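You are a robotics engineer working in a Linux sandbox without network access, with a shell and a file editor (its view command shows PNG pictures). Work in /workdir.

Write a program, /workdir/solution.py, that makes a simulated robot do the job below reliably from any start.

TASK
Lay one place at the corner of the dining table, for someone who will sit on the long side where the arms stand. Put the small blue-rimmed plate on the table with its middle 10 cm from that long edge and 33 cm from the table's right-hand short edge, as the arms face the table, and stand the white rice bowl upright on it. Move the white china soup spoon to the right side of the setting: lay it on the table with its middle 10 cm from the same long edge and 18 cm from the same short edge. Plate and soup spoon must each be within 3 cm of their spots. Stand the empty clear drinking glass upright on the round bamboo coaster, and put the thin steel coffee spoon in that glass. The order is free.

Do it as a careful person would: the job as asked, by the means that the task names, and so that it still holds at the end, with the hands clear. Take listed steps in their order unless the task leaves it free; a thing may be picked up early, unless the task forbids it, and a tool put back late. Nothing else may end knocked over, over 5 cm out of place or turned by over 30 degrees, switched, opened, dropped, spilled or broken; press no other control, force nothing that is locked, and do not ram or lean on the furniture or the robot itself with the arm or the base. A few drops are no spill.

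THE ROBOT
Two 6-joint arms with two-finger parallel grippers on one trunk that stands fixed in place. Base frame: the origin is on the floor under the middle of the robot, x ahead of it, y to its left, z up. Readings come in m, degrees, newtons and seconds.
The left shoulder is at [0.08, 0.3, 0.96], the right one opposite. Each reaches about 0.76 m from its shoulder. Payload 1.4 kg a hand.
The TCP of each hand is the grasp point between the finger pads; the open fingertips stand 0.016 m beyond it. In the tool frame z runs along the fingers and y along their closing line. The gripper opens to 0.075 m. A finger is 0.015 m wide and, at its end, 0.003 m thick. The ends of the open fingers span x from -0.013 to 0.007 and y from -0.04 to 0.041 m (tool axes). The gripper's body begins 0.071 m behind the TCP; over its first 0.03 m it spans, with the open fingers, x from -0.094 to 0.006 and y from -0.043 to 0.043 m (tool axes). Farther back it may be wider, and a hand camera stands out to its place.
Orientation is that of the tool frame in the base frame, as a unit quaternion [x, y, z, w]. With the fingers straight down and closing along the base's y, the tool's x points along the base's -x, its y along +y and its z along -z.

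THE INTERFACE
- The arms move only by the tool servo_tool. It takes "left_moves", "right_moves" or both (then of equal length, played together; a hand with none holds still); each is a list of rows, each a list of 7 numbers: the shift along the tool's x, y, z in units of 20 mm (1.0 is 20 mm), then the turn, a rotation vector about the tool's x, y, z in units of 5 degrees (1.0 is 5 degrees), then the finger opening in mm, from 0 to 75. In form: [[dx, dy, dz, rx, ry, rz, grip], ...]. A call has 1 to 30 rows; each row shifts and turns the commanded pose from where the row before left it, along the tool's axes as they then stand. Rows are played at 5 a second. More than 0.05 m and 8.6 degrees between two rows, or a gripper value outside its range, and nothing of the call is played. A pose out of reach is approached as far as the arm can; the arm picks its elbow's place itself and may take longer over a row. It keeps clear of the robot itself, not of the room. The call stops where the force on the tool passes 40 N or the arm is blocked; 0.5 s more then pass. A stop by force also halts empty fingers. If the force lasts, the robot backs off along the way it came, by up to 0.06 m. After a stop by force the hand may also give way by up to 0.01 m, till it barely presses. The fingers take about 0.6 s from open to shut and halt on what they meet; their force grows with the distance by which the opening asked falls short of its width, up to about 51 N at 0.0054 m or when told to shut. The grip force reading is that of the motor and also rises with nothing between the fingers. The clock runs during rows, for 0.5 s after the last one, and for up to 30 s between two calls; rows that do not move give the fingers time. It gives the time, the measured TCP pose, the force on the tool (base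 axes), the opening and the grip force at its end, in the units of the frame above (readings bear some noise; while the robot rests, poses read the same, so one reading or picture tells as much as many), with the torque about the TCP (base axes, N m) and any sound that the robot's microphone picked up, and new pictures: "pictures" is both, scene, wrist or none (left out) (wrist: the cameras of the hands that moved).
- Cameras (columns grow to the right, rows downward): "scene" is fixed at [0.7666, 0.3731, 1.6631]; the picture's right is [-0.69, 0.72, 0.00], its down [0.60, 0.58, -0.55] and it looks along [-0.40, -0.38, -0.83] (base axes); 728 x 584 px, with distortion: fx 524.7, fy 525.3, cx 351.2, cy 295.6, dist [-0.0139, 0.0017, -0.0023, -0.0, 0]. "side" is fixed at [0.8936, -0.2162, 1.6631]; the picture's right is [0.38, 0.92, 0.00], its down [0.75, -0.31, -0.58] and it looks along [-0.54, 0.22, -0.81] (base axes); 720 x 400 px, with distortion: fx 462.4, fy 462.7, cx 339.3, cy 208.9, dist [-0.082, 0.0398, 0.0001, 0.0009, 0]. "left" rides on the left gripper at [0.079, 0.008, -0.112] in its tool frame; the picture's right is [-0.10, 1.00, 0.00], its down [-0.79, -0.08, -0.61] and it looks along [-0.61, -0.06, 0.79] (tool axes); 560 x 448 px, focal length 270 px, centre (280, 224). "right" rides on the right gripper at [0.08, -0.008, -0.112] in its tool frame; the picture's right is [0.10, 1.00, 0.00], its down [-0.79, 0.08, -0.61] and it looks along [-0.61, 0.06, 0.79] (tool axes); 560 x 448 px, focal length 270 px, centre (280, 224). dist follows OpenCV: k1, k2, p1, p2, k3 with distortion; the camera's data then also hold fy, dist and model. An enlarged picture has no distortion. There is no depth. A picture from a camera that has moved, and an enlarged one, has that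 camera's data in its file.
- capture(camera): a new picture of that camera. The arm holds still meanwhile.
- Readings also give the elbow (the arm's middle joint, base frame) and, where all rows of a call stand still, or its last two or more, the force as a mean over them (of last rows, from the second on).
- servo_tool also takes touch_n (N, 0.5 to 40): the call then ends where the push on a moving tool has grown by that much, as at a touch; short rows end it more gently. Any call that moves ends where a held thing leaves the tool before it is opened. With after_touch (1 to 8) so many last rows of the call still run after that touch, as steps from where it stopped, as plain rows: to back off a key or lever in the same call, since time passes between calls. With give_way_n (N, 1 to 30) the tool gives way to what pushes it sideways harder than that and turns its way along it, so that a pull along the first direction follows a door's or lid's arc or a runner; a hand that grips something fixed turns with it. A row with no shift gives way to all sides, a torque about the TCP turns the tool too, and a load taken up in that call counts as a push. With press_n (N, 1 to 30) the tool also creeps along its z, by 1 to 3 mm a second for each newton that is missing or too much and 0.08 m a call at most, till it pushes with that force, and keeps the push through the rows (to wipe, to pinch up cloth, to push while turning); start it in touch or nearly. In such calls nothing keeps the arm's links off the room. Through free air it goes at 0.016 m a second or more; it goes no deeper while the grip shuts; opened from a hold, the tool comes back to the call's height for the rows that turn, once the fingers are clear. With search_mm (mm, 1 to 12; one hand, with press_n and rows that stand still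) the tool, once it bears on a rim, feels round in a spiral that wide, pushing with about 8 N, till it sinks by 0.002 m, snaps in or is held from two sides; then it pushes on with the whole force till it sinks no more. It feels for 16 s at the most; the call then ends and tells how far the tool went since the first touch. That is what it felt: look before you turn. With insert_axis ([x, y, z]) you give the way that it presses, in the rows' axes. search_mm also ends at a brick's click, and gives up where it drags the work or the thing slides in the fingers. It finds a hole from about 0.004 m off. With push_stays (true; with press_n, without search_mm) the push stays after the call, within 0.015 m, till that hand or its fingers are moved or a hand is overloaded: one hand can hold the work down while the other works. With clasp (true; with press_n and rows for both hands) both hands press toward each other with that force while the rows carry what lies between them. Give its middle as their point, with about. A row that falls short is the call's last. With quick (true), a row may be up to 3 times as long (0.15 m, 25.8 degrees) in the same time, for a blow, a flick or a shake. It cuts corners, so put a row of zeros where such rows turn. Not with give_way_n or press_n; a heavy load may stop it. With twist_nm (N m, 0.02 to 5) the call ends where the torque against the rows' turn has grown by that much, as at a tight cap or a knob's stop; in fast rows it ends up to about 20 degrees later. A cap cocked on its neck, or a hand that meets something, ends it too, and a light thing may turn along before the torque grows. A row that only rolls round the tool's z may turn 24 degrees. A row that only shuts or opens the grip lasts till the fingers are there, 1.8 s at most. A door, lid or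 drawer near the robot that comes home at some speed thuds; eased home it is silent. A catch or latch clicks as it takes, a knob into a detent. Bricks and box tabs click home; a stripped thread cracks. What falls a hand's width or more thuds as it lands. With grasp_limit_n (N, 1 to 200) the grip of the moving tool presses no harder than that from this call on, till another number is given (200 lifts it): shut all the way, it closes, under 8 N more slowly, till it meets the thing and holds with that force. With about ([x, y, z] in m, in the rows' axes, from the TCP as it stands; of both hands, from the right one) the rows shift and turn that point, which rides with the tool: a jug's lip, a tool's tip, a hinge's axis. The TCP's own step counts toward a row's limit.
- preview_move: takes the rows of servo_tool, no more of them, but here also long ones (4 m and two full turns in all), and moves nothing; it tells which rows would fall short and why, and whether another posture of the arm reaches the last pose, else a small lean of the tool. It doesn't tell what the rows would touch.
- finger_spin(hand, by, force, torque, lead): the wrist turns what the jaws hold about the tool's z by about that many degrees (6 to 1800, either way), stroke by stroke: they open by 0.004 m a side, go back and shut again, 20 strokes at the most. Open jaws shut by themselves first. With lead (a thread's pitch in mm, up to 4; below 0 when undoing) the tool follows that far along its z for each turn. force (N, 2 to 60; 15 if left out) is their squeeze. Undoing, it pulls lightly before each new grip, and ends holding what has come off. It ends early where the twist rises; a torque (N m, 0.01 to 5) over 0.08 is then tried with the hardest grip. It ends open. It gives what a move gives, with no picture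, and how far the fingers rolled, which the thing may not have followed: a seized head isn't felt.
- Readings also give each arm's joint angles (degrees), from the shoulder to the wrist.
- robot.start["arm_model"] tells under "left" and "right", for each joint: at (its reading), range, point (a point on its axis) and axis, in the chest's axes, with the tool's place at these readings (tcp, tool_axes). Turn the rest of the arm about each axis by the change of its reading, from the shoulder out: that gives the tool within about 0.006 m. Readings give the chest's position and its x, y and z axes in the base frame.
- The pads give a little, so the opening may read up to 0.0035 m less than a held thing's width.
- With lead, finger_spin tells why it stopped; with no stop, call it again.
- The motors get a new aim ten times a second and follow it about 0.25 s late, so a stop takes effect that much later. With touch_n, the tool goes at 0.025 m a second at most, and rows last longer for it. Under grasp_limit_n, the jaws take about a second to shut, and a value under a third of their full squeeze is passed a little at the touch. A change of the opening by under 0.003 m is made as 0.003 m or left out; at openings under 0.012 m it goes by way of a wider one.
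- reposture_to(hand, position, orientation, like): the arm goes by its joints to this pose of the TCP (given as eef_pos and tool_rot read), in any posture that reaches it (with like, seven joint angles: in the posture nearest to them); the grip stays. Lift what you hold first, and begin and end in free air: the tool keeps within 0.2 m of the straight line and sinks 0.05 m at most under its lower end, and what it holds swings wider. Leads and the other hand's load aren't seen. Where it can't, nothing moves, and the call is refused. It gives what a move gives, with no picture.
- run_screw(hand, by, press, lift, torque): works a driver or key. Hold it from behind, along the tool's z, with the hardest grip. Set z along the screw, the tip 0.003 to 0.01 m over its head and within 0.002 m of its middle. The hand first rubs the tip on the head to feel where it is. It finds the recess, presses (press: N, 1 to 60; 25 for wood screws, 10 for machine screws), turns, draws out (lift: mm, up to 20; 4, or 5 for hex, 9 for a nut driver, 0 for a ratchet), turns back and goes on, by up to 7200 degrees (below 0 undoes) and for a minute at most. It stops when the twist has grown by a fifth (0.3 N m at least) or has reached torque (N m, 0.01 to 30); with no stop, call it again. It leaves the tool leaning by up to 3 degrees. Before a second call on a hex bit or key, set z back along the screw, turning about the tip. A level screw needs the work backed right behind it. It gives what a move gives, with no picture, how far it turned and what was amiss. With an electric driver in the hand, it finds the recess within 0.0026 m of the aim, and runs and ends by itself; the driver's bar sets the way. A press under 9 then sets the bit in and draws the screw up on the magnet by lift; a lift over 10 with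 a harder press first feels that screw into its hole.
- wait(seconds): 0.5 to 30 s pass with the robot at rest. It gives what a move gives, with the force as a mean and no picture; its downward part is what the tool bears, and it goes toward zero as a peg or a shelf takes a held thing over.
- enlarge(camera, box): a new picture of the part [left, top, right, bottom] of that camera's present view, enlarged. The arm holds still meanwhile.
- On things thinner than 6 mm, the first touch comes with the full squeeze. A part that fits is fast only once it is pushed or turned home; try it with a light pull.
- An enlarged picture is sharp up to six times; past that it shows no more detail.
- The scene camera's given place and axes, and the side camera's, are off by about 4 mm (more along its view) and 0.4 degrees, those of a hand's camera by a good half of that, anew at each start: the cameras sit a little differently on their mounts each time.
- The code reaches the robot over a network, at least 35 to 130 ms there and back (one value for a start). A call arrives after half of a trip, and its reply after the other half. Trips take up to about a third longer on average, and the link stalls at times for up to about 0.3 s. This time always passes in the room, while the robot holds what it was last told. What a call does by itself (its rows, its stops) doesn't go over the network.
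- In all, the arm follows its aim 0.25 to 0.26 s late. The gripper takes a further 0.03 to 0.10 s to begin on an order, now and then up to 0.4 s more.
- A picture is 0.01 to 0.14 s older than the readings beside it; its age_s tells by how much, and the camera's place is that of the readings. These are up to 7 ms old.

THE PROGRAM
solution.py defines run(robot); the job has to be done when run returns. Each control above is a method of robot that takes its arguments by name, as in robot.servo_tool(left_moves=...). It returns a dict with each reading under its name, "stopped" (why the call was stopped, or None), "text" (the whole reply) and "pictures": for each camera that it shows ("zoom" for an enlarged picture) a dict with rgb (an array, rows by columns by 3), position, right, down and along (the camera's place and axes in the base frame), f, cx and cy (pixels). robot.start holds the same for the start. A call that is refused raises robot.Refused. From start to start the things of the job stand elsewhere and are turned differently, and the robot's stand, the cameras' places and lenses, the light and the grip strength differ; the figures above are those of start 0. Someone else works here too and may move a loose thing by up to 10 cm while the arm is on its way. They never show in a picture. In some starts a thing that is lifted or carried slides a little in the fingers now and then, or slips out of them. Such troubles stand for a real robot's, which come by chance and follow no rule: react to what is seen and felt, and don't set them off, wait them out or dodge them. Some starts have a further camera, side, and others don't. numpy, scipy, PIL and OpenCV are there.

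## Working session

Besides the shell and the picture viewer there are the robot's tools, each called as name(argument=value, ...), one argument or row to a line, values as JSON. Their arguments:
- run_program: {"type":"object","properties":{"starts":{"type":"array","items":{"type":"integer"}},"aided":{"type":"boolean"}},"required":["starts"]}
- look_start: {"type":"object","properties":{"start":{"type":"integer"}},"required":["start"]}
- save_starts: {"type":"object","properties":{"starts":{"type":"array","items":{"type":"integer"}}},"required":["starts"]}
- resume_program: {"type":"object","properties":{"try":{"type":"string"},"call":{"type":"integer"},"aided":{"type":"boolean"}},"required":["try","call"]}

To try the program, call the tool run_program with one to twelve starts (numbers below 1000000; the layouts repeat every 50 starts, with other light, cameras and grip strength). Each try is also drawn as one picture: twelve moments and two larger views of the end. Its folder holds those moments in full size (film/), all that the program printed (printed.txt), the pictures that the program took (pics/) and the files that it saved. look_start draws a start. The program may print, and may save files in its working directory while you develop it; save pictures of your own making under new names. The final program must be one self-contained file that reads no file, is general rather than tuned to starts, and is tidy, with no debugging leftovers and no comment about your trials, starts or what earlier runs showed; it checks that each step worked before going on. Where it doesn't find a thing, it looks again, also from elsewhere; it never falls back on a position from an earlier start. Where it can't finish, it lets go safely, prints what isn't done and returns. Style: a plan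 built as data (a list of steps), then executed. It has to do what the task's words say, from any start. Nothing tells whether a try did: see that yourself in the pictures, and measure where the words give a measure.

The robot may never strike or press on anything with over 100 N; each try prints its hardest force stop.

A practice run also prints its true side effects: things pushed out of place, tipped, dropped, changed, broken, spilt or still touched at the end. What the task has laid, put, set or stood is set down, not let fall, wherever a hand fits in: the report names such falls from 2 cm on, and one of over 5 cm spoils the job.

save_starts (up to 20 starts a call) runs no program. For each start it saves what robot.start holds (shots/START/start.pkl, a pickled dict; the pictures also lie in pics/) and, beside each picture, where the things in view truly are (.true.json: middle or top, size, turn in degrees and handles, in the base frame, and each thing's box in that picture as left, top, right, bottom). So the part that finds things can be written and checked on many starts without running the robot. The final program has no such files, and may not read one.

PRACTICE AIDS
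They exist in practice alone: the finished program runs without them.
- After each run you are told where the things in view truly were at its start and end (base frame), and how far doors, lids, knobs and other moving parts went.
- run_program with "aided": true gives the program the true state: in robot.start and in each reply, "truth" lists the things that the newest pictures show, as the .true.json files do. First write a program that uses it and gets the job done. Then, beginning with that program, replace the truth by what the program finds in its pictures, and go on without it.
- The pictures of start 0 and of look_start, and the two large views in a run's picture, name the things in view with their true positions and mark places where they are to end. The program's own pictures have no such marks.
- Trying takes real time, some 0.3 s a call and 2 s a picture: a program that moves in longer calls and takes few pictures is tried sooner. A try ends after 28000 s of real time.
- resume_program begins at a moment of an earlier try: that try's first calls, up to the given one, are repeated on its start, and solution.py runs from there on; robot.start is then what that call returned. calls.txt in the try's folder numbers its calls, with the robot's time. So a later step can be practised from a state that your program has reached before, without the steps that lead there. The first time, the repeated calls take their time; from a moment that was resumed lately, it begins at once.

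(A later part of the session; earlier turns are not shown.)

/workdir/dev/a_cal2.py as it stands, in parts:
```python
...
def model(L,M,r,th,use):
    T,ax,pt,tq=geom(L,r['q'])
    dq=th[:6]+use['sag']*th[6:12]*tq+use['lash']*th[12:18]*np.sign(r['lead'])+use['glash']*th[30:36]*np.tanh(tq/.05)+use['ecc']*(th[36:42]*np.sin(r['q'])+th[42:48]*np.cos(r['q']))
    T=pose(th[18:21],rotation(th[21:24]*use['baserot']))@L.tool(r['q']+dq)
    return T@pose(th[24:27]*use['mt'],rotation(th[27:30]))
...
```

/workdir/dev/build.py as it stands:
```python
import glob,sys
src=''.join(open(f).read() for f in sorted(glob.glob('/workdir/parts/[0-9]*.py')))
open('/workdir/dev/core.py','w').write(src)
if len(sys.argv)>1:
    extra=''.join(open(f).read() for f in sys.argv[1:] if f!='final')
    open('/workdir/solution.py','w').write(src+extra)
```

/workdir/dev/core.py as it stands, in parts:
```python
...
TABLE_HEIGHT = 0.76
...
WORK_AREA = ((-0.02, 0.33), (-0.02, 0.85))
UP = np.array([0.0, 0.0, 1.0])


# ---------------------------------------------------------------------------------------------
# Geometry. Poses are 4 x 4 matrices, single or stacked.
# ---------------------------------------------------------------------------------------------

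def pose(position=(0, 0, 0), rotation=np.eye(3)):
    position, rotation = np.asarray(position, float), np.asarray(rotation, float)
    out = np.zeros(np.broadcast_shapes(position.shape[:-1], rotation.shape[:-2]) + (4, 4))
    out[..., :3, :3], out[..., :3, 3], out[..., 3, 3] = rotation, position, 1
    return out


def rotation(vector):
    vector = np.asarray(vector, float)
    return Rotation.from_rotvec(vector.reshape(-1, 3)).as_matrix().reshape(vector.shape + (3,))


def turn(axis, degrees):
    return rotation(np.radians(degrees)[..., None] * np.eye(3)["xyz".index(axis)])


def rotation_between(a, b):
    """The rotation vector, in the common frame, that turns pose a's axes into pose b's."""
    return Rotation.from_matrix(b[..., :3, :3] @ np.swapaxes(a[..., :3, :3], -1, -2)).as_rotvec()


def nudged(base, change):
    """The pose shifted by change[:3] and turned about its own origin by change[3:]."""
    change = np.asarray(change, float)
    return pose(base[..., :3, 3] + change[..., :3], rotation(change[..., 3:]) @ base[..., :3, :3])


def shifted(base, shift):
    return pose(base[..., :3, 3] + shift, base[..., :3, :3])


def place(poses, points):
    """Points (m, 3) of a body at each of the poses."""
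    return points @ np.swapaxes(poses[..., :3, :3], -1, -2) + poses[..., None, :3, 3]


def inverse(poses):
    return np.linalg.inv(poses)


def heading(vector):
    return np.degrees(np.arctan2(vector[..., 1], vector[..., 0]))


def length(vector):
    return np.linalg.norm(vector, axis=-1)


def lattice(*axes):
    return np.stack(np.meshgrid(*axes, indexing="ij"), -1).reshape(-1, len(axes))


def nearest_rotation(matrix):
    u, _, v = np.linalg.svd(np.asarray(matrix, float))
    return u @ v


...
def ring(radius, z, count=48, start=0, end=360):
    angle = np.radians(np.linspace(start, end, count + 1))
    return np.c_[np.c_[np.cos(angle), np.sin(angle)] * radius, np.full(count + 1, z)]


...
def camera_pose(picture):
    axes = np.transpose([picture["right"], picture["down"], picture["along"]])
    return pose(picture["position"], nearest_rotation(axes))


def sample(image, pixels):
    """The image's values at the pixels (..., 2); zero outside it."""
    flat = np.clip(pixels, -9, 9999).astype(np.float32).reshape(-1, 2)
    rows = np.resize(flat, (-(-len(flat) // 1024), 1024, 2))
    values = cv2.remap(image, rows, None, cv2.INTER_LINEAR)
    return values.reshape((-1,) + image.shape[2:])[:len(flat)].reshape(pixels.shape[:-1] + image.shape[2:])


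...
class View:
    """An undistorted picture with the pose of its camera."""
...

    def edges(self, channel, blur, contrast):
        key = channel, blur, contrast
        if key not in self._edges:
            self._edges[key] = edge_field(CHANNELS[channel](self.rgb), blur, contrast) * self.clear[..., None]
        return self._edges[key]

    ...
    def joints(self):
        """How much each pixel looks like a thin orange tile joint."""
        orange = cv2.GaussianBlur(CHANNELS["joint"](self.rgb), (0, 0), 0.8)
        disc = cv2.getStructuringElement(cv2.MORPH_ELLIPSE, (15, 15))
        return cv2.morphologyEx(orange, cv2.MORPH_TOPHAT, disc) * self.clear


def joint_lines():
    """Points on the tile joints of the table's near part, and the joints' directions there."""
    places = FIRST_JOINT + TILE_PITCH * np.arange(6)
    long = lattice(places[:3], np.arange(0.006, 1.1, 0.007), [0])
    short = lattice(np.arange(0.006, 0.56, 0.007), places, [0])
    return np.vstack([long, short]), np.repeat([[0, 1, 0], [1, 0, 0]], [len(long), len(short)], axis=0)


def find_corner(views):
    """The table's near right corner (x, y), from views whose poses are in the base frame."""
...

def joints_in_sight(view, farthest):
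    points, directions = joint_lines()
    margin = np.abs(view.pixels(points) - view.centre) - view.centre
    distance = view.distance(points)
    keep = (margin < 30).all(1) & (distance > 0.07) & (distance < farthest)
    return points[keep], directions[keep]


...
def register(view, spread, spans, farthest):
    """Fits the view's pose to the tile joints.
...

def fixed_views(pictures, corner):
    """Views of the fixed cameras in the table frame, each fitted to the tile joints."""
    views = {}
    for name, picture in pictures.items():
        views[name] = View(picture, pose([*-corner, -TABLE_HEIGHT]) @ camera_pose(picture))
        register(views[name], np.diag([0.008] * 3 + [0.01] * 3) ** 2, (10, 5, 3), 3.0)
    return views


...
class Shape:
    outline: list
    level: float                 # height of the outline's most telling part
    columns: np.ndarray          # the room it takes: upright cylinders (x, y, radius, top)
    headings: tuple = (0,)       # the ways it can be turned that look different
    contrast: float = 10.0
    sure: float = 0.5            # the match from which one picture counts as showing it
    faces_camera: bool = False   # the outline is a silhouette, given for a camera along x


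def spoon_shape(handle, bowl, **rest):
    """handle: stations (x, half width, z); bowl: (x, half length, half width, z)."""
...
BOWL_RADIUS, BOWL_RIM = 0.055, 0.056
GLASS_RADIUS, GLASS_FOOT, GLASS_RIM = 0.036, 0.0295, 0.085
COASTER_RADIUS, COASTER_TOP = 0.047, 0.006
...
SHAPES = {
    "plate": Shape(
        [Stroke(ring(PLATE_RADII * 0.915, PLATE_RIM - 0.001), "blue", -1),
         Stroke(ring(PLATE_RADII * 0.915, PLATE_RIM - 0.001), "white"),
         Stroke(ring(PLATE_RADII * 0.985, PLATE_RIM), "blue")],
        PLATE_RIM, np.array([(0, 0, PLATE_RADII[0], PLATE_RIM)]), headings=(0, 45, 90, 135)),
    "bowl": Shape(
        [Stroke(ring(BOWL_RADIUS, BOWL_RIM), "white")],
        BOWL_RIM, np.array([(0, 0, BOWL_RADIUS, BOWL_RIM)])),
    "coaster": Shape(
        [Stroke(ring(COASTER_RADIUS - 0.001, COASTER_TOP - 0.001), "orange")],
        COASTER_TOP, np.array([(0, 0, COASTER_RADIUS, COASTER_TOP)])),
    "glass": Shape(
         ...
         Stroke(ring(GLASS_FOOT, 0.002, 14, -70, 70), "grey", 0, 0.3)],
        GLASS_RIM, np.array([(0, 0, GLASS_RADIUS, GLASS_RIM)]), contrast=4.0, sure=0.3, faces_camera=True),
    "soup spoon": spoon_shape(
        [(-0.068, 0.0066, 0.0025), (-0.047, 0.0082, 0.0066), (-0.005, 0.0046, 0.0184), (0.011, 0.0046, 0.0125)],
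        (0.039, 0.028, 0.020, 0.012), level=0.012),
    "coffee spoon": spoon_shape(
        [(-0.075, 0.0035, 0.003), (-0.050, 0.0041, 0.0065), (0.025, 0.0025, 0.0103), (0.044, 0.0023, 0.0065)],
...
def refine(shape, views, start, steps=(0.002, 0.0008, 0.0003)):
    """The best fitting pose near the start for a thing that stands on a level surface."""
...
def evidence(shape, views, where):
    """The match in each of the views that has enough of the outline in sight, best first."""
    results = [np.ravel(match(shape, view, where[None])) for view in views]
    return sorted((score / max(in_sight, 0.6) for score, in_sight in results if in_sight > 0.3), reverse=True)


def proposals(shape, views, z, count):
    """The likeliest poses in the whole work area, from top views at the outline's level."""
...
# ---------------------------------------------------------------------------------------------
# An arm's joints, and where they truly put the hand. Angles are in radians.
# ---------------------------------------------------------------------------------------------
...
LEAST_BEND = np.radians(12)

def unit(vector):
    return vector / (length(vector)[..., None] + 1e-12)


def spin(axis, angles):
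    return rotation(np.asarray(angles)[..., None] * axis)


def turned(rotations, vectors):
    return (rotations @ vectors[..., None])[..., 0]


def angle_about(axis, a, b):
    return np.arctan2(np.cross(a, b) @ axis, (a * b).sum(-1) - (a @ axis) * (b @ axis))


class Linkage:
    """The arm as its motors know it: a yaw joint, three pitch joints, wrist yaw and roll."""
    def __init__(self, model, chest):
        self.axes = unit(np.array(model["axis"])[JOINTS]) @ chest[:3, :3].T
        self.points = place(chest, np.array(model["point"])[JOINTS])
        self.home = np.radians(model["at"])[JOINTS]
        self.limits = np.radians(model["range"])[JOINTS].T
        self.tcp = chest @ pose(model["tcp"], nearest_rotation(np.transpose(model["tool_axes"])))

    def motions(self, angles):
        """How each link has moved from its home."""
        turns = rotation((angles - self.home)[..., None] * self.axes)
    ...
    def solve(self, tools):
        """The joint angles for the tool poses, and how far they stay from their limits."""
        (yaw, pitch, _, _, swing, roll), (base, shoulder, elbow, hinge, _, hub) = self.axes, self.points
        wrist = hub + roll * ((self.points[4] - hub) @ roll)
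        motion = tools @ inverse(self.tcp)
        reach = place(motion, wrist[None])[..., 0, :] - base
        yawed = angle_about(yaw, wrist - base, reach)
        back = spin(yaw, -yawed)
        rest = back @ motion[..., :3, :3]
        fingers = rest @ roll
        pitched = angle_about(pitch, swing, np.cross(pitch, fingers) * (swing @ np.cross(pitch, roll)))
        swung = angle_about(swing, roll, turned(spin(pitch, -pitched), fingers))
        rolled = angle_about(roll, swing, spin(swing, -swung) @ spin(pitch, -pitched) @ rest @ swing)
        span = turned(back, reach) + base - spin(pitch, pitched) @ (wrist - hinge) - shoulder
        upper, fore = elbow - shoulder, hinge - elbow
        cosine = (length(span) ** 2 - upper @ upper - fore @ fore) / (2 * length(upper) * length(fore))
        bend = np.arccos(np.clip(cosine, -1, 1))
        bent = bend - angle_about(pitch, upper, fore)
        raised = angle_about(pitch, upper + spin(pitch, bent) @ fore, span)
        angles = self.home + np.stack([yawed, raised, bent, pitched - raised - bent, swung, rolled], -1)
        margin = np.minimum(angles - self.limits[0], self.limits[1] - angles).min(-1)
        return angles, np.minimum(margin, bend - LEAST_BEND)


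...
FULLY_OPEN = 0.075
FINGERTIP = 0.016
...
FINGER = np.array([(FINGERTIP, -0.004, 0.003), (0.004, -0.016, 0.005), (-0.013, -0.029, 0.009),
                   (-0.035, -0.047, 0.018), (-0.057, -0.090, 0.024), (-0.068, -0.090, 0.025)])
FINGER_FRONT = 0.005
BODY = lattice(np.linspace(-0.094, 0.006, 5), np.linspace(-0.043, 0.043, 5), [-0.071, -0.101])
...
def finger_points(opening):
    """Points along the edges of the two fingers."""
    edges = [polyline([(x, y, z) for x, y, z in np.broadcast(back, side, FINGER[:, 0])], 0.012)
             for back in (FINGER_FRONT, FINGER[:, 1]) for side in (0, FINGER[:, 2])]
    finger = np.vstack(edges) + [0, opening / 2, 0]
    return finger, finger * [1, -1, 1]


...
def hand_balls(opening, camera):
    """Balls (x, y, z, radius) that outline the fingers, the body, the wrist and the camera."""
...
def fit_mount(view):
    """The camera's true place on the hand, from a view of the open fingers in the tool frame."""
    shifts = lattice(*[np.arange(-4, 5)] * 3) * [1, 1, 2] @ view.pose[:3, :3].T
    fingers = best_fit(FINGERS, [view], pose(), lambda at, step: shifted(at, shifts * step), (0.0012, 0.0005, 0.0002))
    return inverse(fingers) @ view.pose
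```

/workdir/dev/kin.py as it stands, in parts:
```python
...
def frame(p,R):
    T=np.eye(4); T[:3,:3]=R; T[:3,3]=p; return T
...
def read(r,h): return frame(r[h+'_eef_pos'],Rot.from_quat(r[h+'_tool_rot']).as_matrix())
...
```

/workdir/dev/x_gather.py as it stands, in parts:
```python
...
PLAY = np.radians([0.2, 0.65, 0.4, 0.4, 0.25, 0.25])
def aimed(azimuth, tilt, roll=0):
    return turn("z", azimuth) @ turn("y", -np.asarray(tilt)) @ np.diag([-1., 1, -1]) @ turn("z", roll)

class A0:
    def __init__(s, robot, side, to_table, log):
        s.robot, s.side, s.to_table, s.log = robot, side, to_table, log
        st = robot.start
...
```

View /workdir/view/g.png

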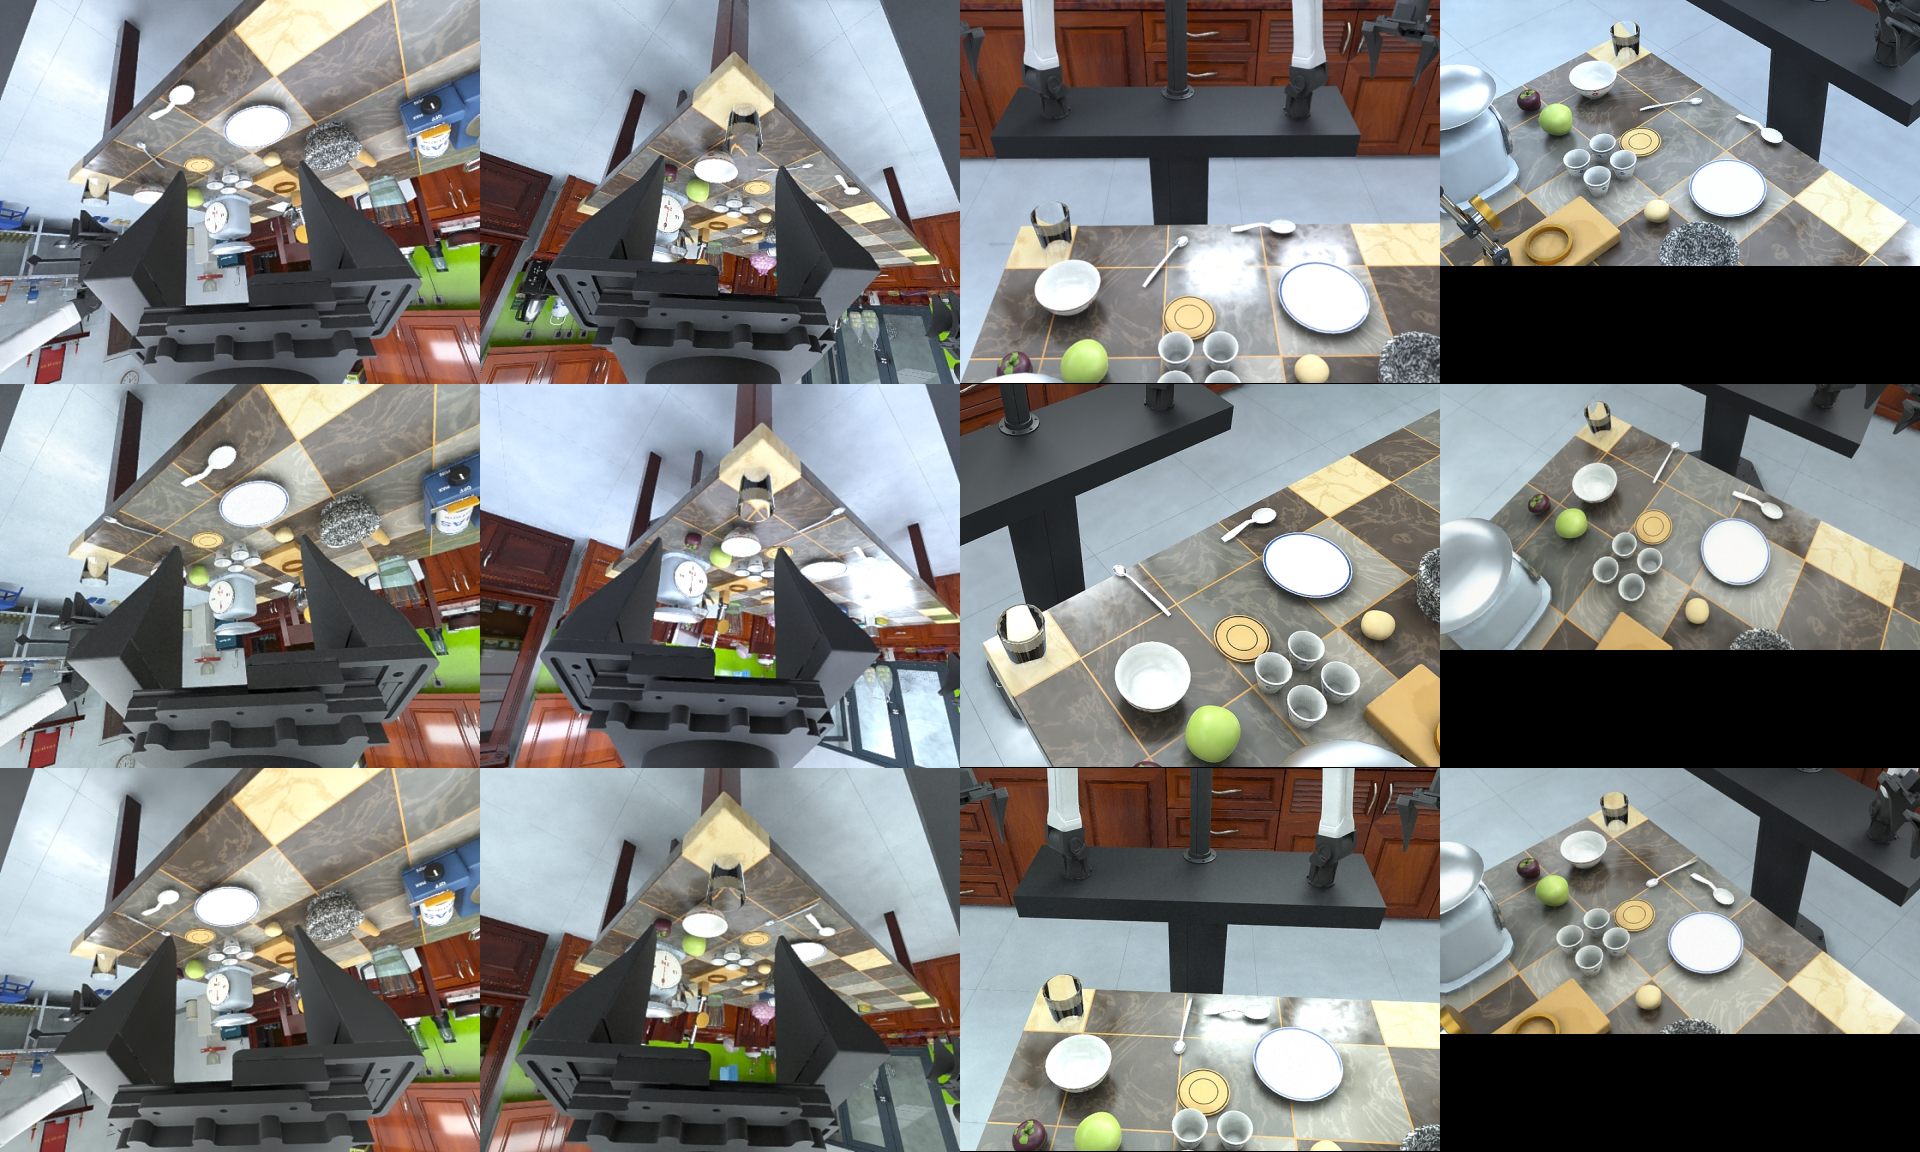

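```bash
cd /workdir && python - <<'EOF'
s=open('parts/2_view.py').read()
a=s.index('def joints_in_sight'); b=s.index('def fixed_views')
s=s[:a]+'''def register(view, spread, farthest):
    """Fits the view's pose to the tile joints up to a distance.

    spread is the covariance of the present pose's error. Returns the change of the pose, the
    covariance that remains and the number of joint points that fit.
    """
    points, directions = joint_lines()
    margin, distance = np.abs(view.pixels(points) - view.centre) - view.centre, view.distance(points)
    keep = (margin < 30).all(1) & (distance > 0.07) & (distance < farthest)
    points, directions, distance = points[keep], directions[keep], distance[keep]
    if len(points) < 2:
        return np.zeros(6), spread, 0
    first, root = view.pose, np.linalg.cholesky(spread)

    guesses = np.random.default_rng(0).normal(0, 1.3, (8000, 6)) @ root.T
    ridge = cv2.GaussianBlur(np.clip(view.joints - 8, 0, 20), (0, 0), 3)
    change = guesses[np.argmax(sample(ridge, view.pixels(points[::2], nudged(first, guesses))) @ (1 / distance[::2]))]

    def misfit(change):
        return ((view.pixels(points[found], nudged(first, change)) - seen) * normals[found]).sum(1)

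    def residuals(change):
        error = misfit(change)
        return np.r_[np.sign(error) * scale * np.sqrt(np.log1p((error / scale) ** 2)), np.linalg.solve(root, change)]

    for span in (10, 5, 3):
        now = nudged(first, change)
        pixels = view.pixels(points, now)
        normals = unit(view.pixels(points + 1e-3 * directions, now) - pixels)[:, ::-1] * [-1, 1]
        steps = np.arange(-span - 5, span + 5.1, 0.5)
        across = pixels[:, None] + steps[:, None] * normals[:, None]
        profiles = sample(view.joints, across)
        best = np.where(np.abs(steps) <= span, profiles, 0).argmax(1)
        peak = profiles[np.arange(len(points)), best]
        found = (peak > 14) & (sample(view.clear, across).min(1) > 0.5)
        weights = np.maximum(profiles - peak[:, None] / 2, 0) * (np.abs(steps - steps[best, None]) <= 6)
        offsets = weights[found] @ steps / weights[found].sum(1)
        seen, scale = pixels[found] + offsets[:, None] * normals[found], max(0.5, span / 8)
        solution = least_squares(residuals, change, x_scale=np.sqrt(np.diag(spread)))
        change = solution.x
    return change, inverse(solution.jac.T @ solution.jac), int((np.abs(misfit(change)) < 1).sum())


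def fixed_views(pictures, corner):
    """Views of the fixed cameras in the table frame, each fitted to the tile joints."""
    views = {}
    for name, picture in pictures.items():
        view = views[name] = View(picture, pose([*-corner, -TABLE_HEIGHT]) @ camera_pose(picture))
        view.pose = nudged(view.pose, register(view, np.diag([0.008] * 3 + [0.01] * 3) ** 2, 3.0)[0])
    return views


'''
s=s.replace('''    def edges(self, channel''','''    def hide(self, points):
        """Leaves out the part of the picture that a body with these corners covers."""
        hull = cv2.convexHull(np.clip(self.pixels(points), -5000, 5000).astype(np.int32))
        cv2.fillConvexPoly(self.clear, hull, 0)
        cv2.polylines(self.clear, [hull], True, 0, 7)

    def edges(self, channel''')
open('parts/2_view.py','w').write(s)

s=open('parts/4_linkage.py').read()
s=s.replace('''def unit(vector):
    return vector / (length(vector)[..., None] + 1e-12)


''','')
s=s.replace('''        self.tcp = chest @ pose(model["tcp"], nearest_rotation(np.transpose(model["tool_axes"])))
''','''        self.tcp = chest @ pose(model["tcp"], nearest_rotation(np.transpose(model["tool_axes"])))
        self.bend = angle_about(self.axes[1], *np.diff(self.points[1:4], axis=0))
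        self.limits[0, 2] = max(self.limits[0, 2], self.home[2] - self.bend + LEAST_BEND)
''')
s=s.replace('''        """The joint angles for the tool poses, and how far they stay from their limits."""''','''        """The joint angles for the tool poses; for one out of reach, the elbow is past its limit."""''')
a=s.index("        bend = np.arccos")
s=s[:a]+'''        bent = np.arccos(np.clip(cosine, -1, 1)) - self.bend
        raised = angle_about(pitch, upper + spin(pitch, bent) @ fore, span)
        return self.home + np.stack([yawed, raised, bent, pitched - raised - bent, swung, rolled], -1)

    def margin(self, angles):
        return np.minimum(angles - self.limits[0], self.limits[1] - angles).min(-1)

    def levers(self, angles, point):
        """The torque on each joint for each newton that weighs on the point of the tool."""
        motions = np.stack(self.motions(angles), -3)
        axes = turned(motions[..., :3, :3], self.axes)
        hubs = turned(motions[..., :3, :3], self.points) + motions[..., :3, 3]
        return np.cross(axes, place(self.tool(angles), point[None]) - hubs) @ -UP


'''
s=s.replace("# An arm's joints, and where they truly put the hand. Angles are in radians.","# An arm's joints. Their angles are in radians.")
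open('parts/4_linkage.py','w').write(s)

s=open('parts/1_base.py').read()
s=s.replace('''def lattice(''','''def unit(vector):
    return vector / (length(vector)[..., None] + 1e-12)


def lattice(''')
s=s.replace('''def rotation_between(''','''def aimed(azimuth, tilt, roll=0):
    """The tool's axes with its fingers tilted from straight down toward the azimuth, then rolled."""
    return turn("z", azimuth) @ turn("y", 180 - tilt) @ turn("z", roll)


def rotation_between(''')
s=s.replace('''def nudged(''','''def difference(a, b):
    """The change that nudges pose a into pose b."""
    return np.concatenate([(b - a)[..., :3, 3], rotation_between(a, b)], -1)


def nudged(''')
s=s.replace('''UP = np.array([0.0, 0.0, 1.0])
''','''UP = np.array([0.0, 0.0, 1.0])


class Trouble(Exception):
    """A part of the work could not be carried through."""
''')
open('parts/1_base.py','w').write(s)
EOF
cat > parts/6_arm.py <<'EOF'
# ---------------------------------------------------------------------------------------------
# Moving an arm, and learning from its camera where the hand truly is
# ---------------------------------------------------------------------------------------------

FRICTION = np.radians([0.32, 0.67, 0.45, 0.36, 0.35, 0.33])    # how far a joint stays behind its aim
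BACKLASH = np.radians([0.09, 0.04, 0.03, 0.02, 0.05, 0.03])    # the part of that which no reading shows
STIFFNESS = np.array([80, 80, 80, 10, 10, 10])                 # N m a radian
# Likely size of an arm's errors: joint offsets, place and turn of its base and of its camera.
ERROR_SIZES = np.r_[np.radians([1, 1, 1, 2.5, 2.5, 2.5]), [0.008] * 3, [0.012] * 3, [0.0007] * 3, [0.005] * 3]
UNEXPLAINED = np.diag([0.0008] * 3 + [0.002] * 3) ** 2
SLOW, STEADY, BRISK = 0.008, 0.018, 0.03                       # metres a row
ROWS_A_CALL = 30


@dataclass
class Load:
    """What a hand holds: the thing, the hand's pose in the thing's frame, and where it came from."""
    name: str
    hand: np.ndarray
    exit: np.ndarray
    origin: np.ndarray


class Arm:
    """Takes and gives true poses of the hand in the table frame."""

    def __init__(self, robot, side, to_table):
        start = robot.start
        self.robot, self.side, self.to_table = robot, side, to_table
        chest = to_table @ pose(start["chest position"], np.transpose(start["chest axes"]))
        self.linkage = Linkage(start["arm_model"][side], chest)
        self.base = self.linkage.points[0]
        self.opening, self.load, self.weight = FULLY_OPEN, None, 0.0
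        self.lead, self.sag = np.zeros(6), np.zeros(6)
        self.note(start)
        self.aim = self.angles

        picture = start["pictures"][side]
        self.mount = fit_mount(View(picture, inverse(self.linkage.tool(self.angles)) @ to_table @ camera_pose(picture)))
        self.errors, self.doubt = np.zeros(len(ERROR_SIZES)), np.diag(ERROR_SIZES ** 2)
        # The readings have the fingertips' place nearly right, however far off their direction is.
        slopes = self.slopes(self.hand_at)[:3]
        self.doubt -= self.doubt @ slopes.T @ inverse(slopes @ self.doubt @ slopes.T + 0.008 ** 2 * np.eye(3)) \
            @ slopes @ self.doubt

    def note(self, reply):
        tool = pose(reply[f"{self.side}_eef_pos"], Rotation.from_quat(reply[f"{self.side}_tool_rot"]).as_matrix())
        self.angles = self.linkage.solve(self.to_table @ tool) - BACKLASH * self.lead / FRICTION
        self.width = reply[f"{self.side}_gripper_width"]

    def footing(self, errors):
        return nudged(pose(self.base), errors[..., 6:12]) @ pose(-self.base)

    def hand_at(self, angles, errors=None):
        errors = self.errors if errors is None else errors
        return self.footing(errors) @ self.linkage.tool(angles + errors[..., :6])

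    def camera_at(self, angles, errors):
        return self.hand_at(angles, errors) @ nudged(pose(), errors[..., 12:]) @ self.mount

    def slopes(self, pose_at):
        """How the pose changes with each of the errors."""
        trials = self.errors + 1e-5 * np.eye(len(self.errors))
        return difference(pose_at(self.angles, self.errors), pose_at(self.angles, trials)).T / 1e-5

    @property
    def hand(self):
        return self.hand_at(self.angles)

    def angles_for(self, hands):
        return self.linkage.solve(inverse(self.footing(self.errors)) @ hands) - self.errors[:6]

    def margin(self, hands):
        return self.linkage.margin(self.angles_for(hands))

    def balls(self, opening):
        return hand_balls(opening, self.mount[:3, 3])

    def look(self):
        """A view from the hand. Its fit to the tile joints corrects the arm's errors (a Kalman step)."""
        picture = self.robot.capture(camera=self.side)["pictures"][self.side]
        view = View(picture, self.camera_at(self.angles, self.errors))
        for part in (*finger_points(self.width), BODY):
            view.hide(place(self.hand, part))
        slopes = self.slopes(self.camera_at)
        spread = slopes @ self.doubt @ slopes.T + UNEXPLAINED
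        change, remaining, fitting = register(view, spread, 0.6)
        if fitting >= 20:
            gain = self.doubt @ slopes.T @ inverse(spread)
            self.errors = self.errors + gain @ change
            self.doubt = self.doubt - gain @ (spread - remaining) @ gain.T
            view.pose = nudged(view.pose, change)
        return view

    def droop(self, angles):
        """How far the weight in the hand pulls each joint from its aim."""
        if self.load is None:
            return np.zeros_like(angles)
        centre = place(inverse(self.load.hand), SHAPES[self.load.name].level / 2 * UP[None])[0]
        return self.weight * self.linkage.levers(angles, centre) / STIFFNESS

    def send(self, rows, **options):
        reply = self.robot.servo_tool(**{f"{self.side}_moves": rows.tolist()}, **options)
        self.note(reply)
        reason = reply["stopped"] or next((key for key in reply if "out of reach" in key), None)
        if reason:
            self.aim, self.lead, self.sag = self.angles, np.zeros(6), np.zeros(6)
            raise Trouble(f"the {self.side} arm stopped: {reason}")

    def play(self, aims, pace):
        """Moves the aim through the joint angles, easing in and out."""
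        aims = np.vstack([self.aim, aims])
        tools = self.linkage.tool(aims)
        changes = difference(tools[:-1], tools[1:])
        effort = np.r_[0, np.cumsum(np.maximum(length(changes[:, :3]), 0.25 * length(changes[:, 3:])) / pace + 1e-9)]
        count = int(np.ceil(effort[-1])) + 2
        speeds = np.minimum(np.minimum(np.arange(count), np.arange(count)[::-1]) + 1, 3)
        marks = np.r_[0, np.cumsum(speeds)] / speeds.sum() * effort[-1]
        tools = self.linkage.tool(np.transpose([np.interp(marks, effort, joint) for joint in aims.T]))
        steps = difference(pose(), inverse(tools[:-1]) @ tools[1:])
        rows = np.c_[steps[:, :3] / 0.02, np.degrees(steps[:, 3:]) / 5, np.full(count, 1000 * self.opening)]
        for first in range(0, count, ROWS_A_CALL):
            self.send(rows[first:first + ROWS_A_CALL])
        self.aim = aims[-1]

    def follow(self, path, pace):
        """Takes the arm along the joint angles, aiming each joint ahead by its friction."""
        leads = []
        for change in np.diff(path, axis=0, prepend=self.angles[None]):
            self.lead = np.clip(self.lead + 20 * change, -FRICTION, FRICTION)
            leads.append(self.lead)
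        self.play(path + leads + self.sag - self.droop(path), pace)

    def path(self, start, goal, bulge=(0, 0, 0)):
        """Joint angles that take the hand along a line or a bow; what is level stays so."""
        ends = self.angles_for(np.array([start, goal]))
        change = difference(start, goal)
        count = int(length(change[:3]) / 0.012 + np.abs(ends[1] - ends[0]).max() / 0.08) + 2
        share = np.linspace(0, 1, count + 1)[:, None]
        axes = self.hand_at(ends[0] + share * (ends[1] - ends[0]))[:, :3, :3]
        if start[2, :3] @ goal[2, :3] > np.cos(np.radians(12)):
            upward = unit(start[2, :3] + share * (goal - start)[2, :3])
            axes = rotation(np.cross(turned(axes, upward), UP)) @ axes
        return self.angles_for(pose(start[:3, 3] + share * change[:3] + np.sin(np.pi * share) * bulge, axes))

    def go(self, goal, pace=SLOW):
        path = self.path(self.hand, goal)
        if self.linkage.margin(path[-1]) < 0:
            raise Trouble(f"the {self.side} arm does not reach")
        self.follow(path[1:], pace)

    def settle(self, goal, within=0.0025):
        """Brings the hand to the goal in free air, making up for what still holds it off."""
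        for _ in range(3):
            miss = difference(self.hand, goal)
            if length(miss[:3]) < within and length(miss[3:]) < np.radians(1.5):
                return
            lag = self.aim - self.angles - self.lead - self.sag + self.droop(self.angles)
            self.sag = self.sag + 0.6 * lag
            self.go(goal)

    def relax(self):
        """Stops pushing, and carrying weight, without moving."""
        self.lead, self.sag, self.weight = np.zeros(6), np.zeros(6), 0.0
        self.play(self.angles, SLOW)

    def grip(self, opening, **options):
        self.opening = opening
        self.send(np.array([[0] * 6 + [1000 * opening]] * 2, float), **options)


EOF
cat > parts/7_scene.py <<'EOF'
# ---------------------------------------------------------------------------------------------
# What is known about the table
# ---------------------------------------------------------------------------------------------

SUPPORTS = {"glass": "coaster", "bowl": "plate"}
# Obstacles are upright cylinders (x, y, radius, bottom, top). Beyond the coaster, the table is
# taken by other things, and farther back by tall ones.
TABLE = np.array([(0, 0, 9, -1, 0)])
FAR_SIDE = np.array([(9.297, 0.4, 9, 0, 0.07), (9.42, 0.4, 9, 0, 0.25)])
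ANYTHING = np.array([(0, 0, 9, 0, GLASS_RIM + COASTER_TOP)])


def columns(name, where):
    own = SHAPES[name].columns
    tops = place(where, own[:, [0, 1, 3]])
    return np.c_[tops[:, :2], own[:, 2], np.zeros(len(own)), tops[:, 2]]


def apart(a, b):
    return length((a - b)[..., :2, 3])


class Scene:
    """The arms, the fixed cameras and the things' poses, all in the table frame."""

    def __init__(self, robot):
        self.robot = robot
        pictures = {name: robot.start["pictures"][name] for name in ("scene", "side") if name in robot.start["pictures"]}
        corner = find_corner([View(picture, camera_pose(picture)) for picture in pictures.values()])
        self.cameras = fixed_views(pictures, corner)
        self.arms = [Arm(robot, side, pose([*-corner, -TABLE_HEIGHT])) for side in ("left", "right")]
        self.things, self.views = {}, []

    def zoom(self, points):
        """New views from the fixed cameras, enlarged to just hold the points."""
        views = []
        for name, camera in self.cameras.items():
            pixels, size = camera.pixels(points), np.array(camera.clear.shape[::-1])
            low, high = np.clip(pixels.min(0), 0, size - 40), np.clip(pixels.max(0), 40, size)
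            box = [int(value) for value in (*low, *high)]
            views.append(View(self.robot.enlarge(camera=name, box=box)["pictures"]["zoom"], camera.pose))
        return views

    def obstacles(self, *without):
        if not self.things:
            return np.vstack([FAR_SIDE, ANYTHING])
        return np.vstack([FAR_SIDE] + [columns(name, where) for name, where in self.things.items()
                                       if name not in without])

    def grounded(self, name, where):
        """The pose at the height of what lies under it."""
        support = SUPPORTS.get(name)
        on_it = support in self.things and apart(where, self.things[support]) < SHAPES[support].columns[0, 2]
        return pose([*where[:2, 3], SHAPES[support].floor if on_it else 0], where[:3, :3])

    def find(self, name, views):
        shape = SHAPES[name]
        candidates = [refine(shape, views, self.grounded(name, where)) for where in proposals(shape, views, 0, 6)]
        scores = [sum(evidence(shape, views, where)) for where in candidates]
        return candidates[np.argmax(scores)], max(scores)

    def survey(self, hand_views=()):
        self.views = self.zoom(lattice([-0.01, 0.31], [-0.01, 0.75], [0, 0.1])) + list(hand_views)
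        self.things = {}
        for name in SHAPES:
            self.things[name] = self.find(name, self.views)[0]


EOF
cat > parts/8_planner.py <<'EOF'
# ---------------------------------------------------------------------------------------------
# Choosing grips and routes
# ---------------------------------------------------------------------------------------------

@dataclass
class Grips:
    """The ways to hold a thing: poses of the hand in the thing's frame, each with its way out."""
    hands: np.ndarray
    exits: np.ndarray
    costs: np.ndarray
    opening: float               # on the way in and out
    widths: tuple                # the least and the most that the opening reads on the thing
    squeeze: float
    weight: float
    press: float = 0.0           # how far the hand aims lower, so that its tips surely touch the table


def round_the_body():
    tilts = np.arange(35, 66, 5)
    hands = pose([-0.008, 0, 0.042], aimed(0, tilts))
    return hands, -0.07 * hands[:, :3, 2], np.abs(tilts - 48) / 30


def by_the_wall(point, slope, leans, way_out):
    """One finger on each face of the wall at -x, whose slope is given from the vertical."""
    leans, rolls = lattice(leans, [-90, 90]).T
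    square = aimed(0, slope, rolls)
    return pose(point, square @ turn("y", -leans)), -way_out * square[:, :3, 2], np.abs(leans) / 40


def by_the_handle(x, z, tips):
    """Across a handle, with the fingertips at a height over the table."""
    leans, ends = lattice(np.arange(-30, 56, 5), [0, 180]).T
    axes = aimed(ends, leans)
    beyond = (z - tips - FINGER_FRONT * np.abs(np.sin(np.radians(leans)))) / np.cos(np.radians(leans))
    hands = pose([x, 0, z] + (beyond - FINGERTIP)[:, None] * axes[:, :3, 2], axes)
    return hands, np.tile(0.045 * UP, (len(hands), 1)), (leans / 50) ** 2


GRIPS = {
    "glass": Grips(*round_the_body(), FULLY_OPEN, (0.055, 0.0735), 25, 1.8),
    "plate": Grips(*by_the_wall([-0.0735, 0, 0.0185], 58, [0], 0.05), 0.015, (0.0005, 0.012), 200, 2.2),
    "bowl": Grips(*by_the_wall([-0.051, 0, 0.046], 15, np.arange(-15, 46, 15), 0.05), 0.024, (0.0005, 0.014), 200, 1.5),
    "soup spoon": Grips(*by_the_handle(-0.012, 0.013, 0.003), 0.03, (0.004, 0.02), 200, 0.3),
    "coffee spoon": Grips(*by_the_handle(-0.037, 0.006, 0.0), 0.026, (0.002, 0.013), 200, 0.2, press=0.003),
}
HOVER = 0.025
LEAST_GAP, EASY_GAP = 0.004, 0.02
LEAST_MARGIN, EASY_MARGIN = np.radians(3), np.radians(18)


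@dataclass
class Places:
    """Poses that would do for a thing, what each costs, what it then stands on or in, and from
    how high it comes down."""
    poses: np.ndarray
    costs: np.ndarray
    support: str = None
    drop: float = HOVER


@dataclass
class Move:
    """One taking and putting: the grip's number, and the thing's poses."""
    cost: float
    name: str
    arm: Arm
    grip: int
    source: np.ndarray
    target: np.ndarray
    places: Places


def thing_balls(name):
    own = SHAPES[name].columns
    if len(own) > 1:
        return np.c_[own[:, :2], own[:, 3] - 0.002, np.minimum(own[:, 2], 0.012)]
    radius, top = own[0, 2:]
    foot = SHAPES[name].foot
    return balls(np.vstack([ring(radius, top, 24), ring((radius + foot) / 2, top / 2, 24), ring(foot, 0, 16),
                            ring(foot / 2, 0, 8)]), 0)


def gap(body, poses, obstacles):
    """The least room between the balls and the obstacles, for each of the body's poses."""
    x, y, z = np.moveaxis(place(poses, body[:, :3]).astype(np.float32), -1, 0)
    room = np.full(x.shape, np.inf, np.float32)
    for at_x, at_y, radius, bottom, top in obstacles.astype(np.float32):
        aside = np.sqrt((x - at_x) ** 2 + (y - at_y) ** 2) - radius
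        room = np.minimum(room, np.maximum(aside, np.maximum(z - top, bottom - z)))
    return (room - body[:, 3]).min(-1)


def penalty(value, least, easy):
    """Nothing from easy on, growing to 3 at least, and endless below that."""
    return np.where(value < least, np.inf, 3 * np.clip((easy - value) / (easy - least), 0, 1) ** 2)


def hold_costs(arm, name, poses, rise, obstacles):
    """For the thing at each pose and each grip: the cost of being there, of the way out and of rising."""
    grips = GRIPS[name]
    hands = poses[:, None] @ grips.hands
    exits = turned(poses[:, None, :3, :3], grips.exits)
    stations = np.stack([hands, shifted(hands, exits / 2), shifted(hands, exits), shifted(hands, rise * UP)], 2)
    angles = arm.angles_for(stations.reshape(-1, 4, 4)).reshape(stations.shape[:3] + (6,))
    costs = penalty(arm.linkage.margin(angles).min(-1), LEAST_MARGIN, EASY_MARGIN)
    costs += 0.5 * (angles[..., 0, 4] - np.pi / 2) ** 2
    body = arm.balls(grips.opening)
    behind_fingers = body[body[:, 2] < FINGER[-2, 0]]
    usable = np.argwhere(np.isfinite(costs))
    for batch in np.array_split(usable, len(usable) // 300 + 1):
        index = tuple(batch.T)
        room = np.minimum(gap(body, stations[index], obstacles), gap(behind_fingers, stations[index], TABLE))
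        costs[index] += penalty(room.min(-1), LEAST_GAP, EASY_GAP)
    return costs


def put_costs(scene, arm, name, places, ignored):
    room = gap(thing_balls(name), places.poses, scene.obstacles(name, places.support, *ignored))
    costs = hold_costs(arm, name, places.poses, places.drop, scene.obstacles(name, *ignored))
    return costs + (places.costs + penalty(room, LEAST_GAP, EASY_GAP / 2))[:, None]


def turned_about(where, headings):
    return where @ pose(rotation=turn("z", np.asarray(headings, float)))


def best_move(scene, name, places, ignored=()):
    """The cheapest way for one hand to take the thing to one of the places, or None."""
    round_thing = len(SHAPES[name].columns) == 1
    sources = turned_about(scene.things[name], np.arange(0, 360, 6) if round_thing else [0])
    moves = []
    for arm in scene.arms:
        take = hold_costs(arm, name, sources, HOVER, scene.obstacles(name, *ignored))
        put = put_costs(scene, arm, name, places, ignored)
        totals = take.min(0) + put.min(0) + GRIPS[name].costs
        grip = totals.argmin()
        moves.append(Move(totals[grip], name, arm, grip, sources[take[:, grip].argmin()],
                          places.poses[put[:, grip].argmin()], places))
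    best = min(moves, key=lambda move: move.cost)
    return best if np.isfinite(best.cost) else None


def spare_places(scene, name):
    """Free places on the table, the nearer the cheaper."""
    x, y, headings = lattice([0.09, 0.13], np.arange(0.09, 0.66, 0.04), np.arange(0, 360, 20)).T
    poses = pose(np.c_[x, y, np.zeros(len(x))], turn("z", headings))
    poses = poses[gap(thing_balls(name), poses, scene.obstacles(name)) > EASY_GAP]
    return Places(poses, 2 * apart(poses, scene.things[name]))


def plan_move(scene, name, places):
    """The next move that brings the thing to the places: straight there, or by a spare place."""
    direct = best_move(scene, name, places)
    if direct and direct.cost < 3.5:
        return direct
    spare = spare_places(scene, name)
    if not len(spare.poses):
        return direct
    onward = np.min([hold_costs(arm, name, spare.poses, HOVER, scene.obstacles(name)) + GRIPS[name].costs
                     + put_costs(scene, arm, name, places, ()).min(0) for arm in scene.arms], axis=(0, 2))
    spare.costs = spare.costs + onward + 1
    moves = [move for move in (direct, best_move(scene, name, spare)) if move]
    return min(moves, key=lambda move: move.cost, default=None)


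def route(arm, goal, obstacles):
    """Legs of joint angles to the goal: as low and straight as leaves enough room."""
    start, body = arm.hand, arm.balls(arm.opening)
    if arm.load:
        held = thing_balls(arm.load.name)
        body = np.vstack([body, balls(place(inverse(arm.load.hand), held[:, :3]), held[:, 3])])
    obstacles = np.vstack([obstacles, TABLE])
    wanted = min(0.015 if arm.load else 0.03, gap(body, np.array([start, goal]), obstacles).min() - 0.002)
    sideways = unit(np.cross((goal - start)[:3, 3], UP))
    options = lattice([0, 0.015, 0.03, 0.05, 0.07, 0.1, 0.14, 0.2], [0, 0.03, -0.03, 0.06, -0.06, 0.1, -0.1])
    best, most_room = None, min(LEAST_GAP, wanted)
    for rise, bow in options[np.argsort(np.abs(options) @ [4, 1], kind="stable")]:
        height = min(start[2, 3], goal[2, 3]) + rise
        up, over = (shifted(end, max(0, height - end[2, 3]) * UP) for end in (start, goal))
        legs = [arm.path(a, b, bulge) for a, b, bulge in
                ((start, up, 0), (up, over, bow * sideways), (over, goal, 0)) if not np.allclose(a, b)]
        angles = np.vstack(legs or [arm.angles])
        least_margin = min(np.radians(2), arm.linkage.margin(angles[[0, -1]]).min() - 1e-3)
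        if arm.linkage.margin(angles).min() < least_margin:
            continue
        room = gap(body, arm.hand_at(angles), obstacles).min()
        if room >= wanted:
            return legs
        if room > most_room:
            best, most_room = legs, room
    if best is None:
        raise Trouble(f"no clear way for the {arm.side} hand")
    return best


EOF
cat > parts/9_job.py <<'EOF'
# ---------------------------------------------------------------------------------------------
# Handling the things
# ---------------------------------------------------------------------------------------------

LOOKOUTS = {"left": [(0.05, 0.6), (0.04, 0.42)], "right": [(0.05, 0.1), (0.04, 0.28)]}


def travel(arm, goal, obstacles, pace=BRISK):
    for leg in route(arm, goal, obstacles):
        arm.follow(leg[1:], pace)


def park(scene, arm):
    outward = 22 if arm.side == "left" else -22
    travel(arm, pose(arm.base + turn("z", outward) @ [0.27, 0, 0.1], aimed(outward, 20)), scene.obstacles())


def look_from_above(scene, arm):
    views = []
    for x, y in LOOKOUTS[arm.side]:
        point = np.array([x, y, 0.19])
        hands = pose(point, aimed(heading(point - arm.base), np.arange(10, 50, 5)))
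        travel(arm, hands[np.argmax(arm.margin(hands) > EASY_MARGIN)], scene.obstacles())
        views.append(arm.look())
    park(scene, arm)
    return views


def check_hold(arm):
    least, most = GRIPS[arm.load.name].widths
    if not least <= arm.width <= most:
        raise Trouble(f"the {arm.load.name} is not in the hand as it should be")


def take(scene, move):
    arm, name, grips, shape = move.arm, move.name, GRIPS[move.name], SHAPES[move.name]
    grip, way_out = grips.hands[move.grip], grips.exits[move.grip]
    source = move.source
    travel(arm, source @ shifted(grip, way_out), scene.obstacles())
    view = arm.look()
    seen = refine(shape, scene.views + [view], scene.things[name])
    source = seen @ inverse(scene.things[name]) @ source
    if len(shape.columns) == 1:
        source = pose(seen[:3, 3], move.source[:3, :3])
    arm.grip(grips.opening)
    near = source @ shifted(grip, 0.6 * way_out)
    arm.go(near)
    arm.settle(near)
    arm.go(shifted(source @ grip, -grips.press * UP))
    arm.grip(0, grasp_limit_n=grips.squeeze)
    arm.load = Load(name, grip, way_out, source)
    del scene.things[name]
    check_hold(arm)
    arm.weight = grips.weight
    above = shifted(source @ grip, HOVER * UP)
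    arm.go(above)
    arm.settle(above, 0.004)
    check_hold(arm)


def put(scene, arm, target, places):
    name, hand = arm.load.name, target @ arm.load.hand
    above = shifted(hand, places.drop * UP)
    travel(arm, above, scene.obstacles(), STEADY)
    check_hold(arm)
    arm.look()
    scene.zoom(place(shifted(target, places.drop / 2 * UP), lattice(*[[-0.1, 0.1]] * 3)))
    arm.settle(above)
    check_hold(arm)
    for depth in (0.008, 0.014, 0.02, 0.026):
        arm.go(shifted(hand, -depth * UP))
        if arm.hand[2, 3] > hand[2, 3] - depth + 0.005:
            break
    arm.relax()
    way_out, arm.load = target[:3, :3] @ arm.load.exit, None
    arm.grip(GRIPS[name].opening)
    scene.things[name] = target
    arm.go(shifted(arm.hand, way_out))
    arm.grip(FULLY_OPEN)


# ---------------------------------------------------------------------------------------------
# The plan
# ---------------------------------------------------------------------------------------------

@dataclass
class Lay:
    """Lay the thing on the table with its middle at the spot, pointing away from the edge."""
    name: str
    spot: tuple

    def places(self, scene):
        headings = np.arange(-180, 180, 6)
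        costs = np.abs(headings) / 60 * (len(SHAPES[self.name].columns) > 1)
        return Places(turned_about(pose([*self.spot, 0]), headings), costs)

    def done(self, scene):
        return apart(scene.things[self.name], pose([*self.spot, 0])) < 0.012


@dataclass
class Stand:
    """Stand the thing upright in the middle of the support."""
    name: str
    support: str

    def places(self, scene):
        middle = pose([*scene.things[self.support][:2, 3], SHAPES[self.support].floor])
        return Places(turned_about(middle, np.arange(0, 360, 6)), np.zeros(60), self.support)

    def done(self, scene):
        return apart(scene.things[self.name], scene.things[self.support]) < 0.012


@dataclass
class Insert:
    """Put the spoon into the support, its bowl down and its handle leaning away from the hand."""
    name: str
    support: str

    def places(self, scene):
        headings, leans = lattice(np.arange(0, 360, 6), [-12, -6, 0, 6, 12]).T
        tips = np.c_[-0.04 * np.sin(np.radians(leans)), np.zeros(len(leans)), np.full(len(leans), GLASS_FLOOR)]
        poses = turned_about(pose(scene.things[self.support][:3, 3]), headings) \
            @ pose(tips, turn("y", leans) @ aimed(0, 90).T @ turn("x", 180)) @ pose([-0.075, 0, -0.003])
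        return Places(poses, (12 - leans) / 20, self.support, GLASS_RIM - GLASS_FLOOR + 0.02)

    def done(self, scene):
        return False


PLAN = [
    Stand("glass", "coaster"),
    Insert("coffee spoon", "glass"),
    Lay("soup spoon", (0.10, 0.18)),
    Lay("plate", (0.10, 0.33)),
    Stand("bowl", "plate"),
]
EOF
python - <<'EOF'
s=open('/workdir/parts/3_things.py').read()
s=s.replace('''    faces_camera: bool = False   # the outline is a silhouette, given for a camera along x
''','''    faces_camera: bool = False   # the outline is a silhouette, given for a camera along x
    foot: float = 0.0            # the radius that it stands on
    floor: float = 0.0           # the height at which it bears another thing
''')
s=s.replace("GLASS_RADIUS, GLASS_FOOT, GLASS_RIM = 0.036, 0.0295, 0.085","GLASS_RADIUS, GLASS_FOOT, GLASS_FLOOR, GLASS_RIM = 0.036, 0.0295, 0.008, 0.085")
s=s.replace("headings=(0, 45, 90, 135)),","headings=(0, 45, 90, 135), foot=0.05, floor=0.006),")
s=s.replace("np.array([(0, 0, BOWL_RADIUS, BOWL_RIM)])),","np.array([(0, 0, BOWL_RADIUS, BOWL_RIM)]), foot=0.033),")
s=s.replace("np.array([(0, 0, COASTER_RADIUS, COASTER_TOP)])),","np.array([(0, 0, COASTER_RADIUS, COASTER_TOP)]), floor=COASTER_TOP),")
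s=s.replace("contrast=4.0, sure=0.3, faces_camera=True),","contrast=4.0, sure=0.3, faces_camera=True,\n        foot=GLASS_FOOT, floor=GLASS_FLOOR),")
open('/workdir/parts/3_things.py','w').write(s)
EOF
python dev/build.py; python - <<'EOF'
import sys; sys.path.insert(0,'/workdir/dev')
from core import *
np.set_printoptions(precision=2,suppress=True)
print(aimed(0,0),aimed(0,90),aimed(0,90).T@turn("x",180),turn("y",90),sep='\n')
EOF
```

```text
[[-1.  0.  0.]
 [ 0.  1.  0.]
 [-0.  0. -1.]]
[[ 0.  0.  1.]
 [ 0.  1.  0.]
 [-1.  0.  0.]]
[[ 0. -0.  1.]
 [ 0. -1. -0.]
 [ 1.  0. -0.]]
[[ 0.  0.  1.]
 [ 0.  1.  0.]
 [-1.  0.  0.]]
```

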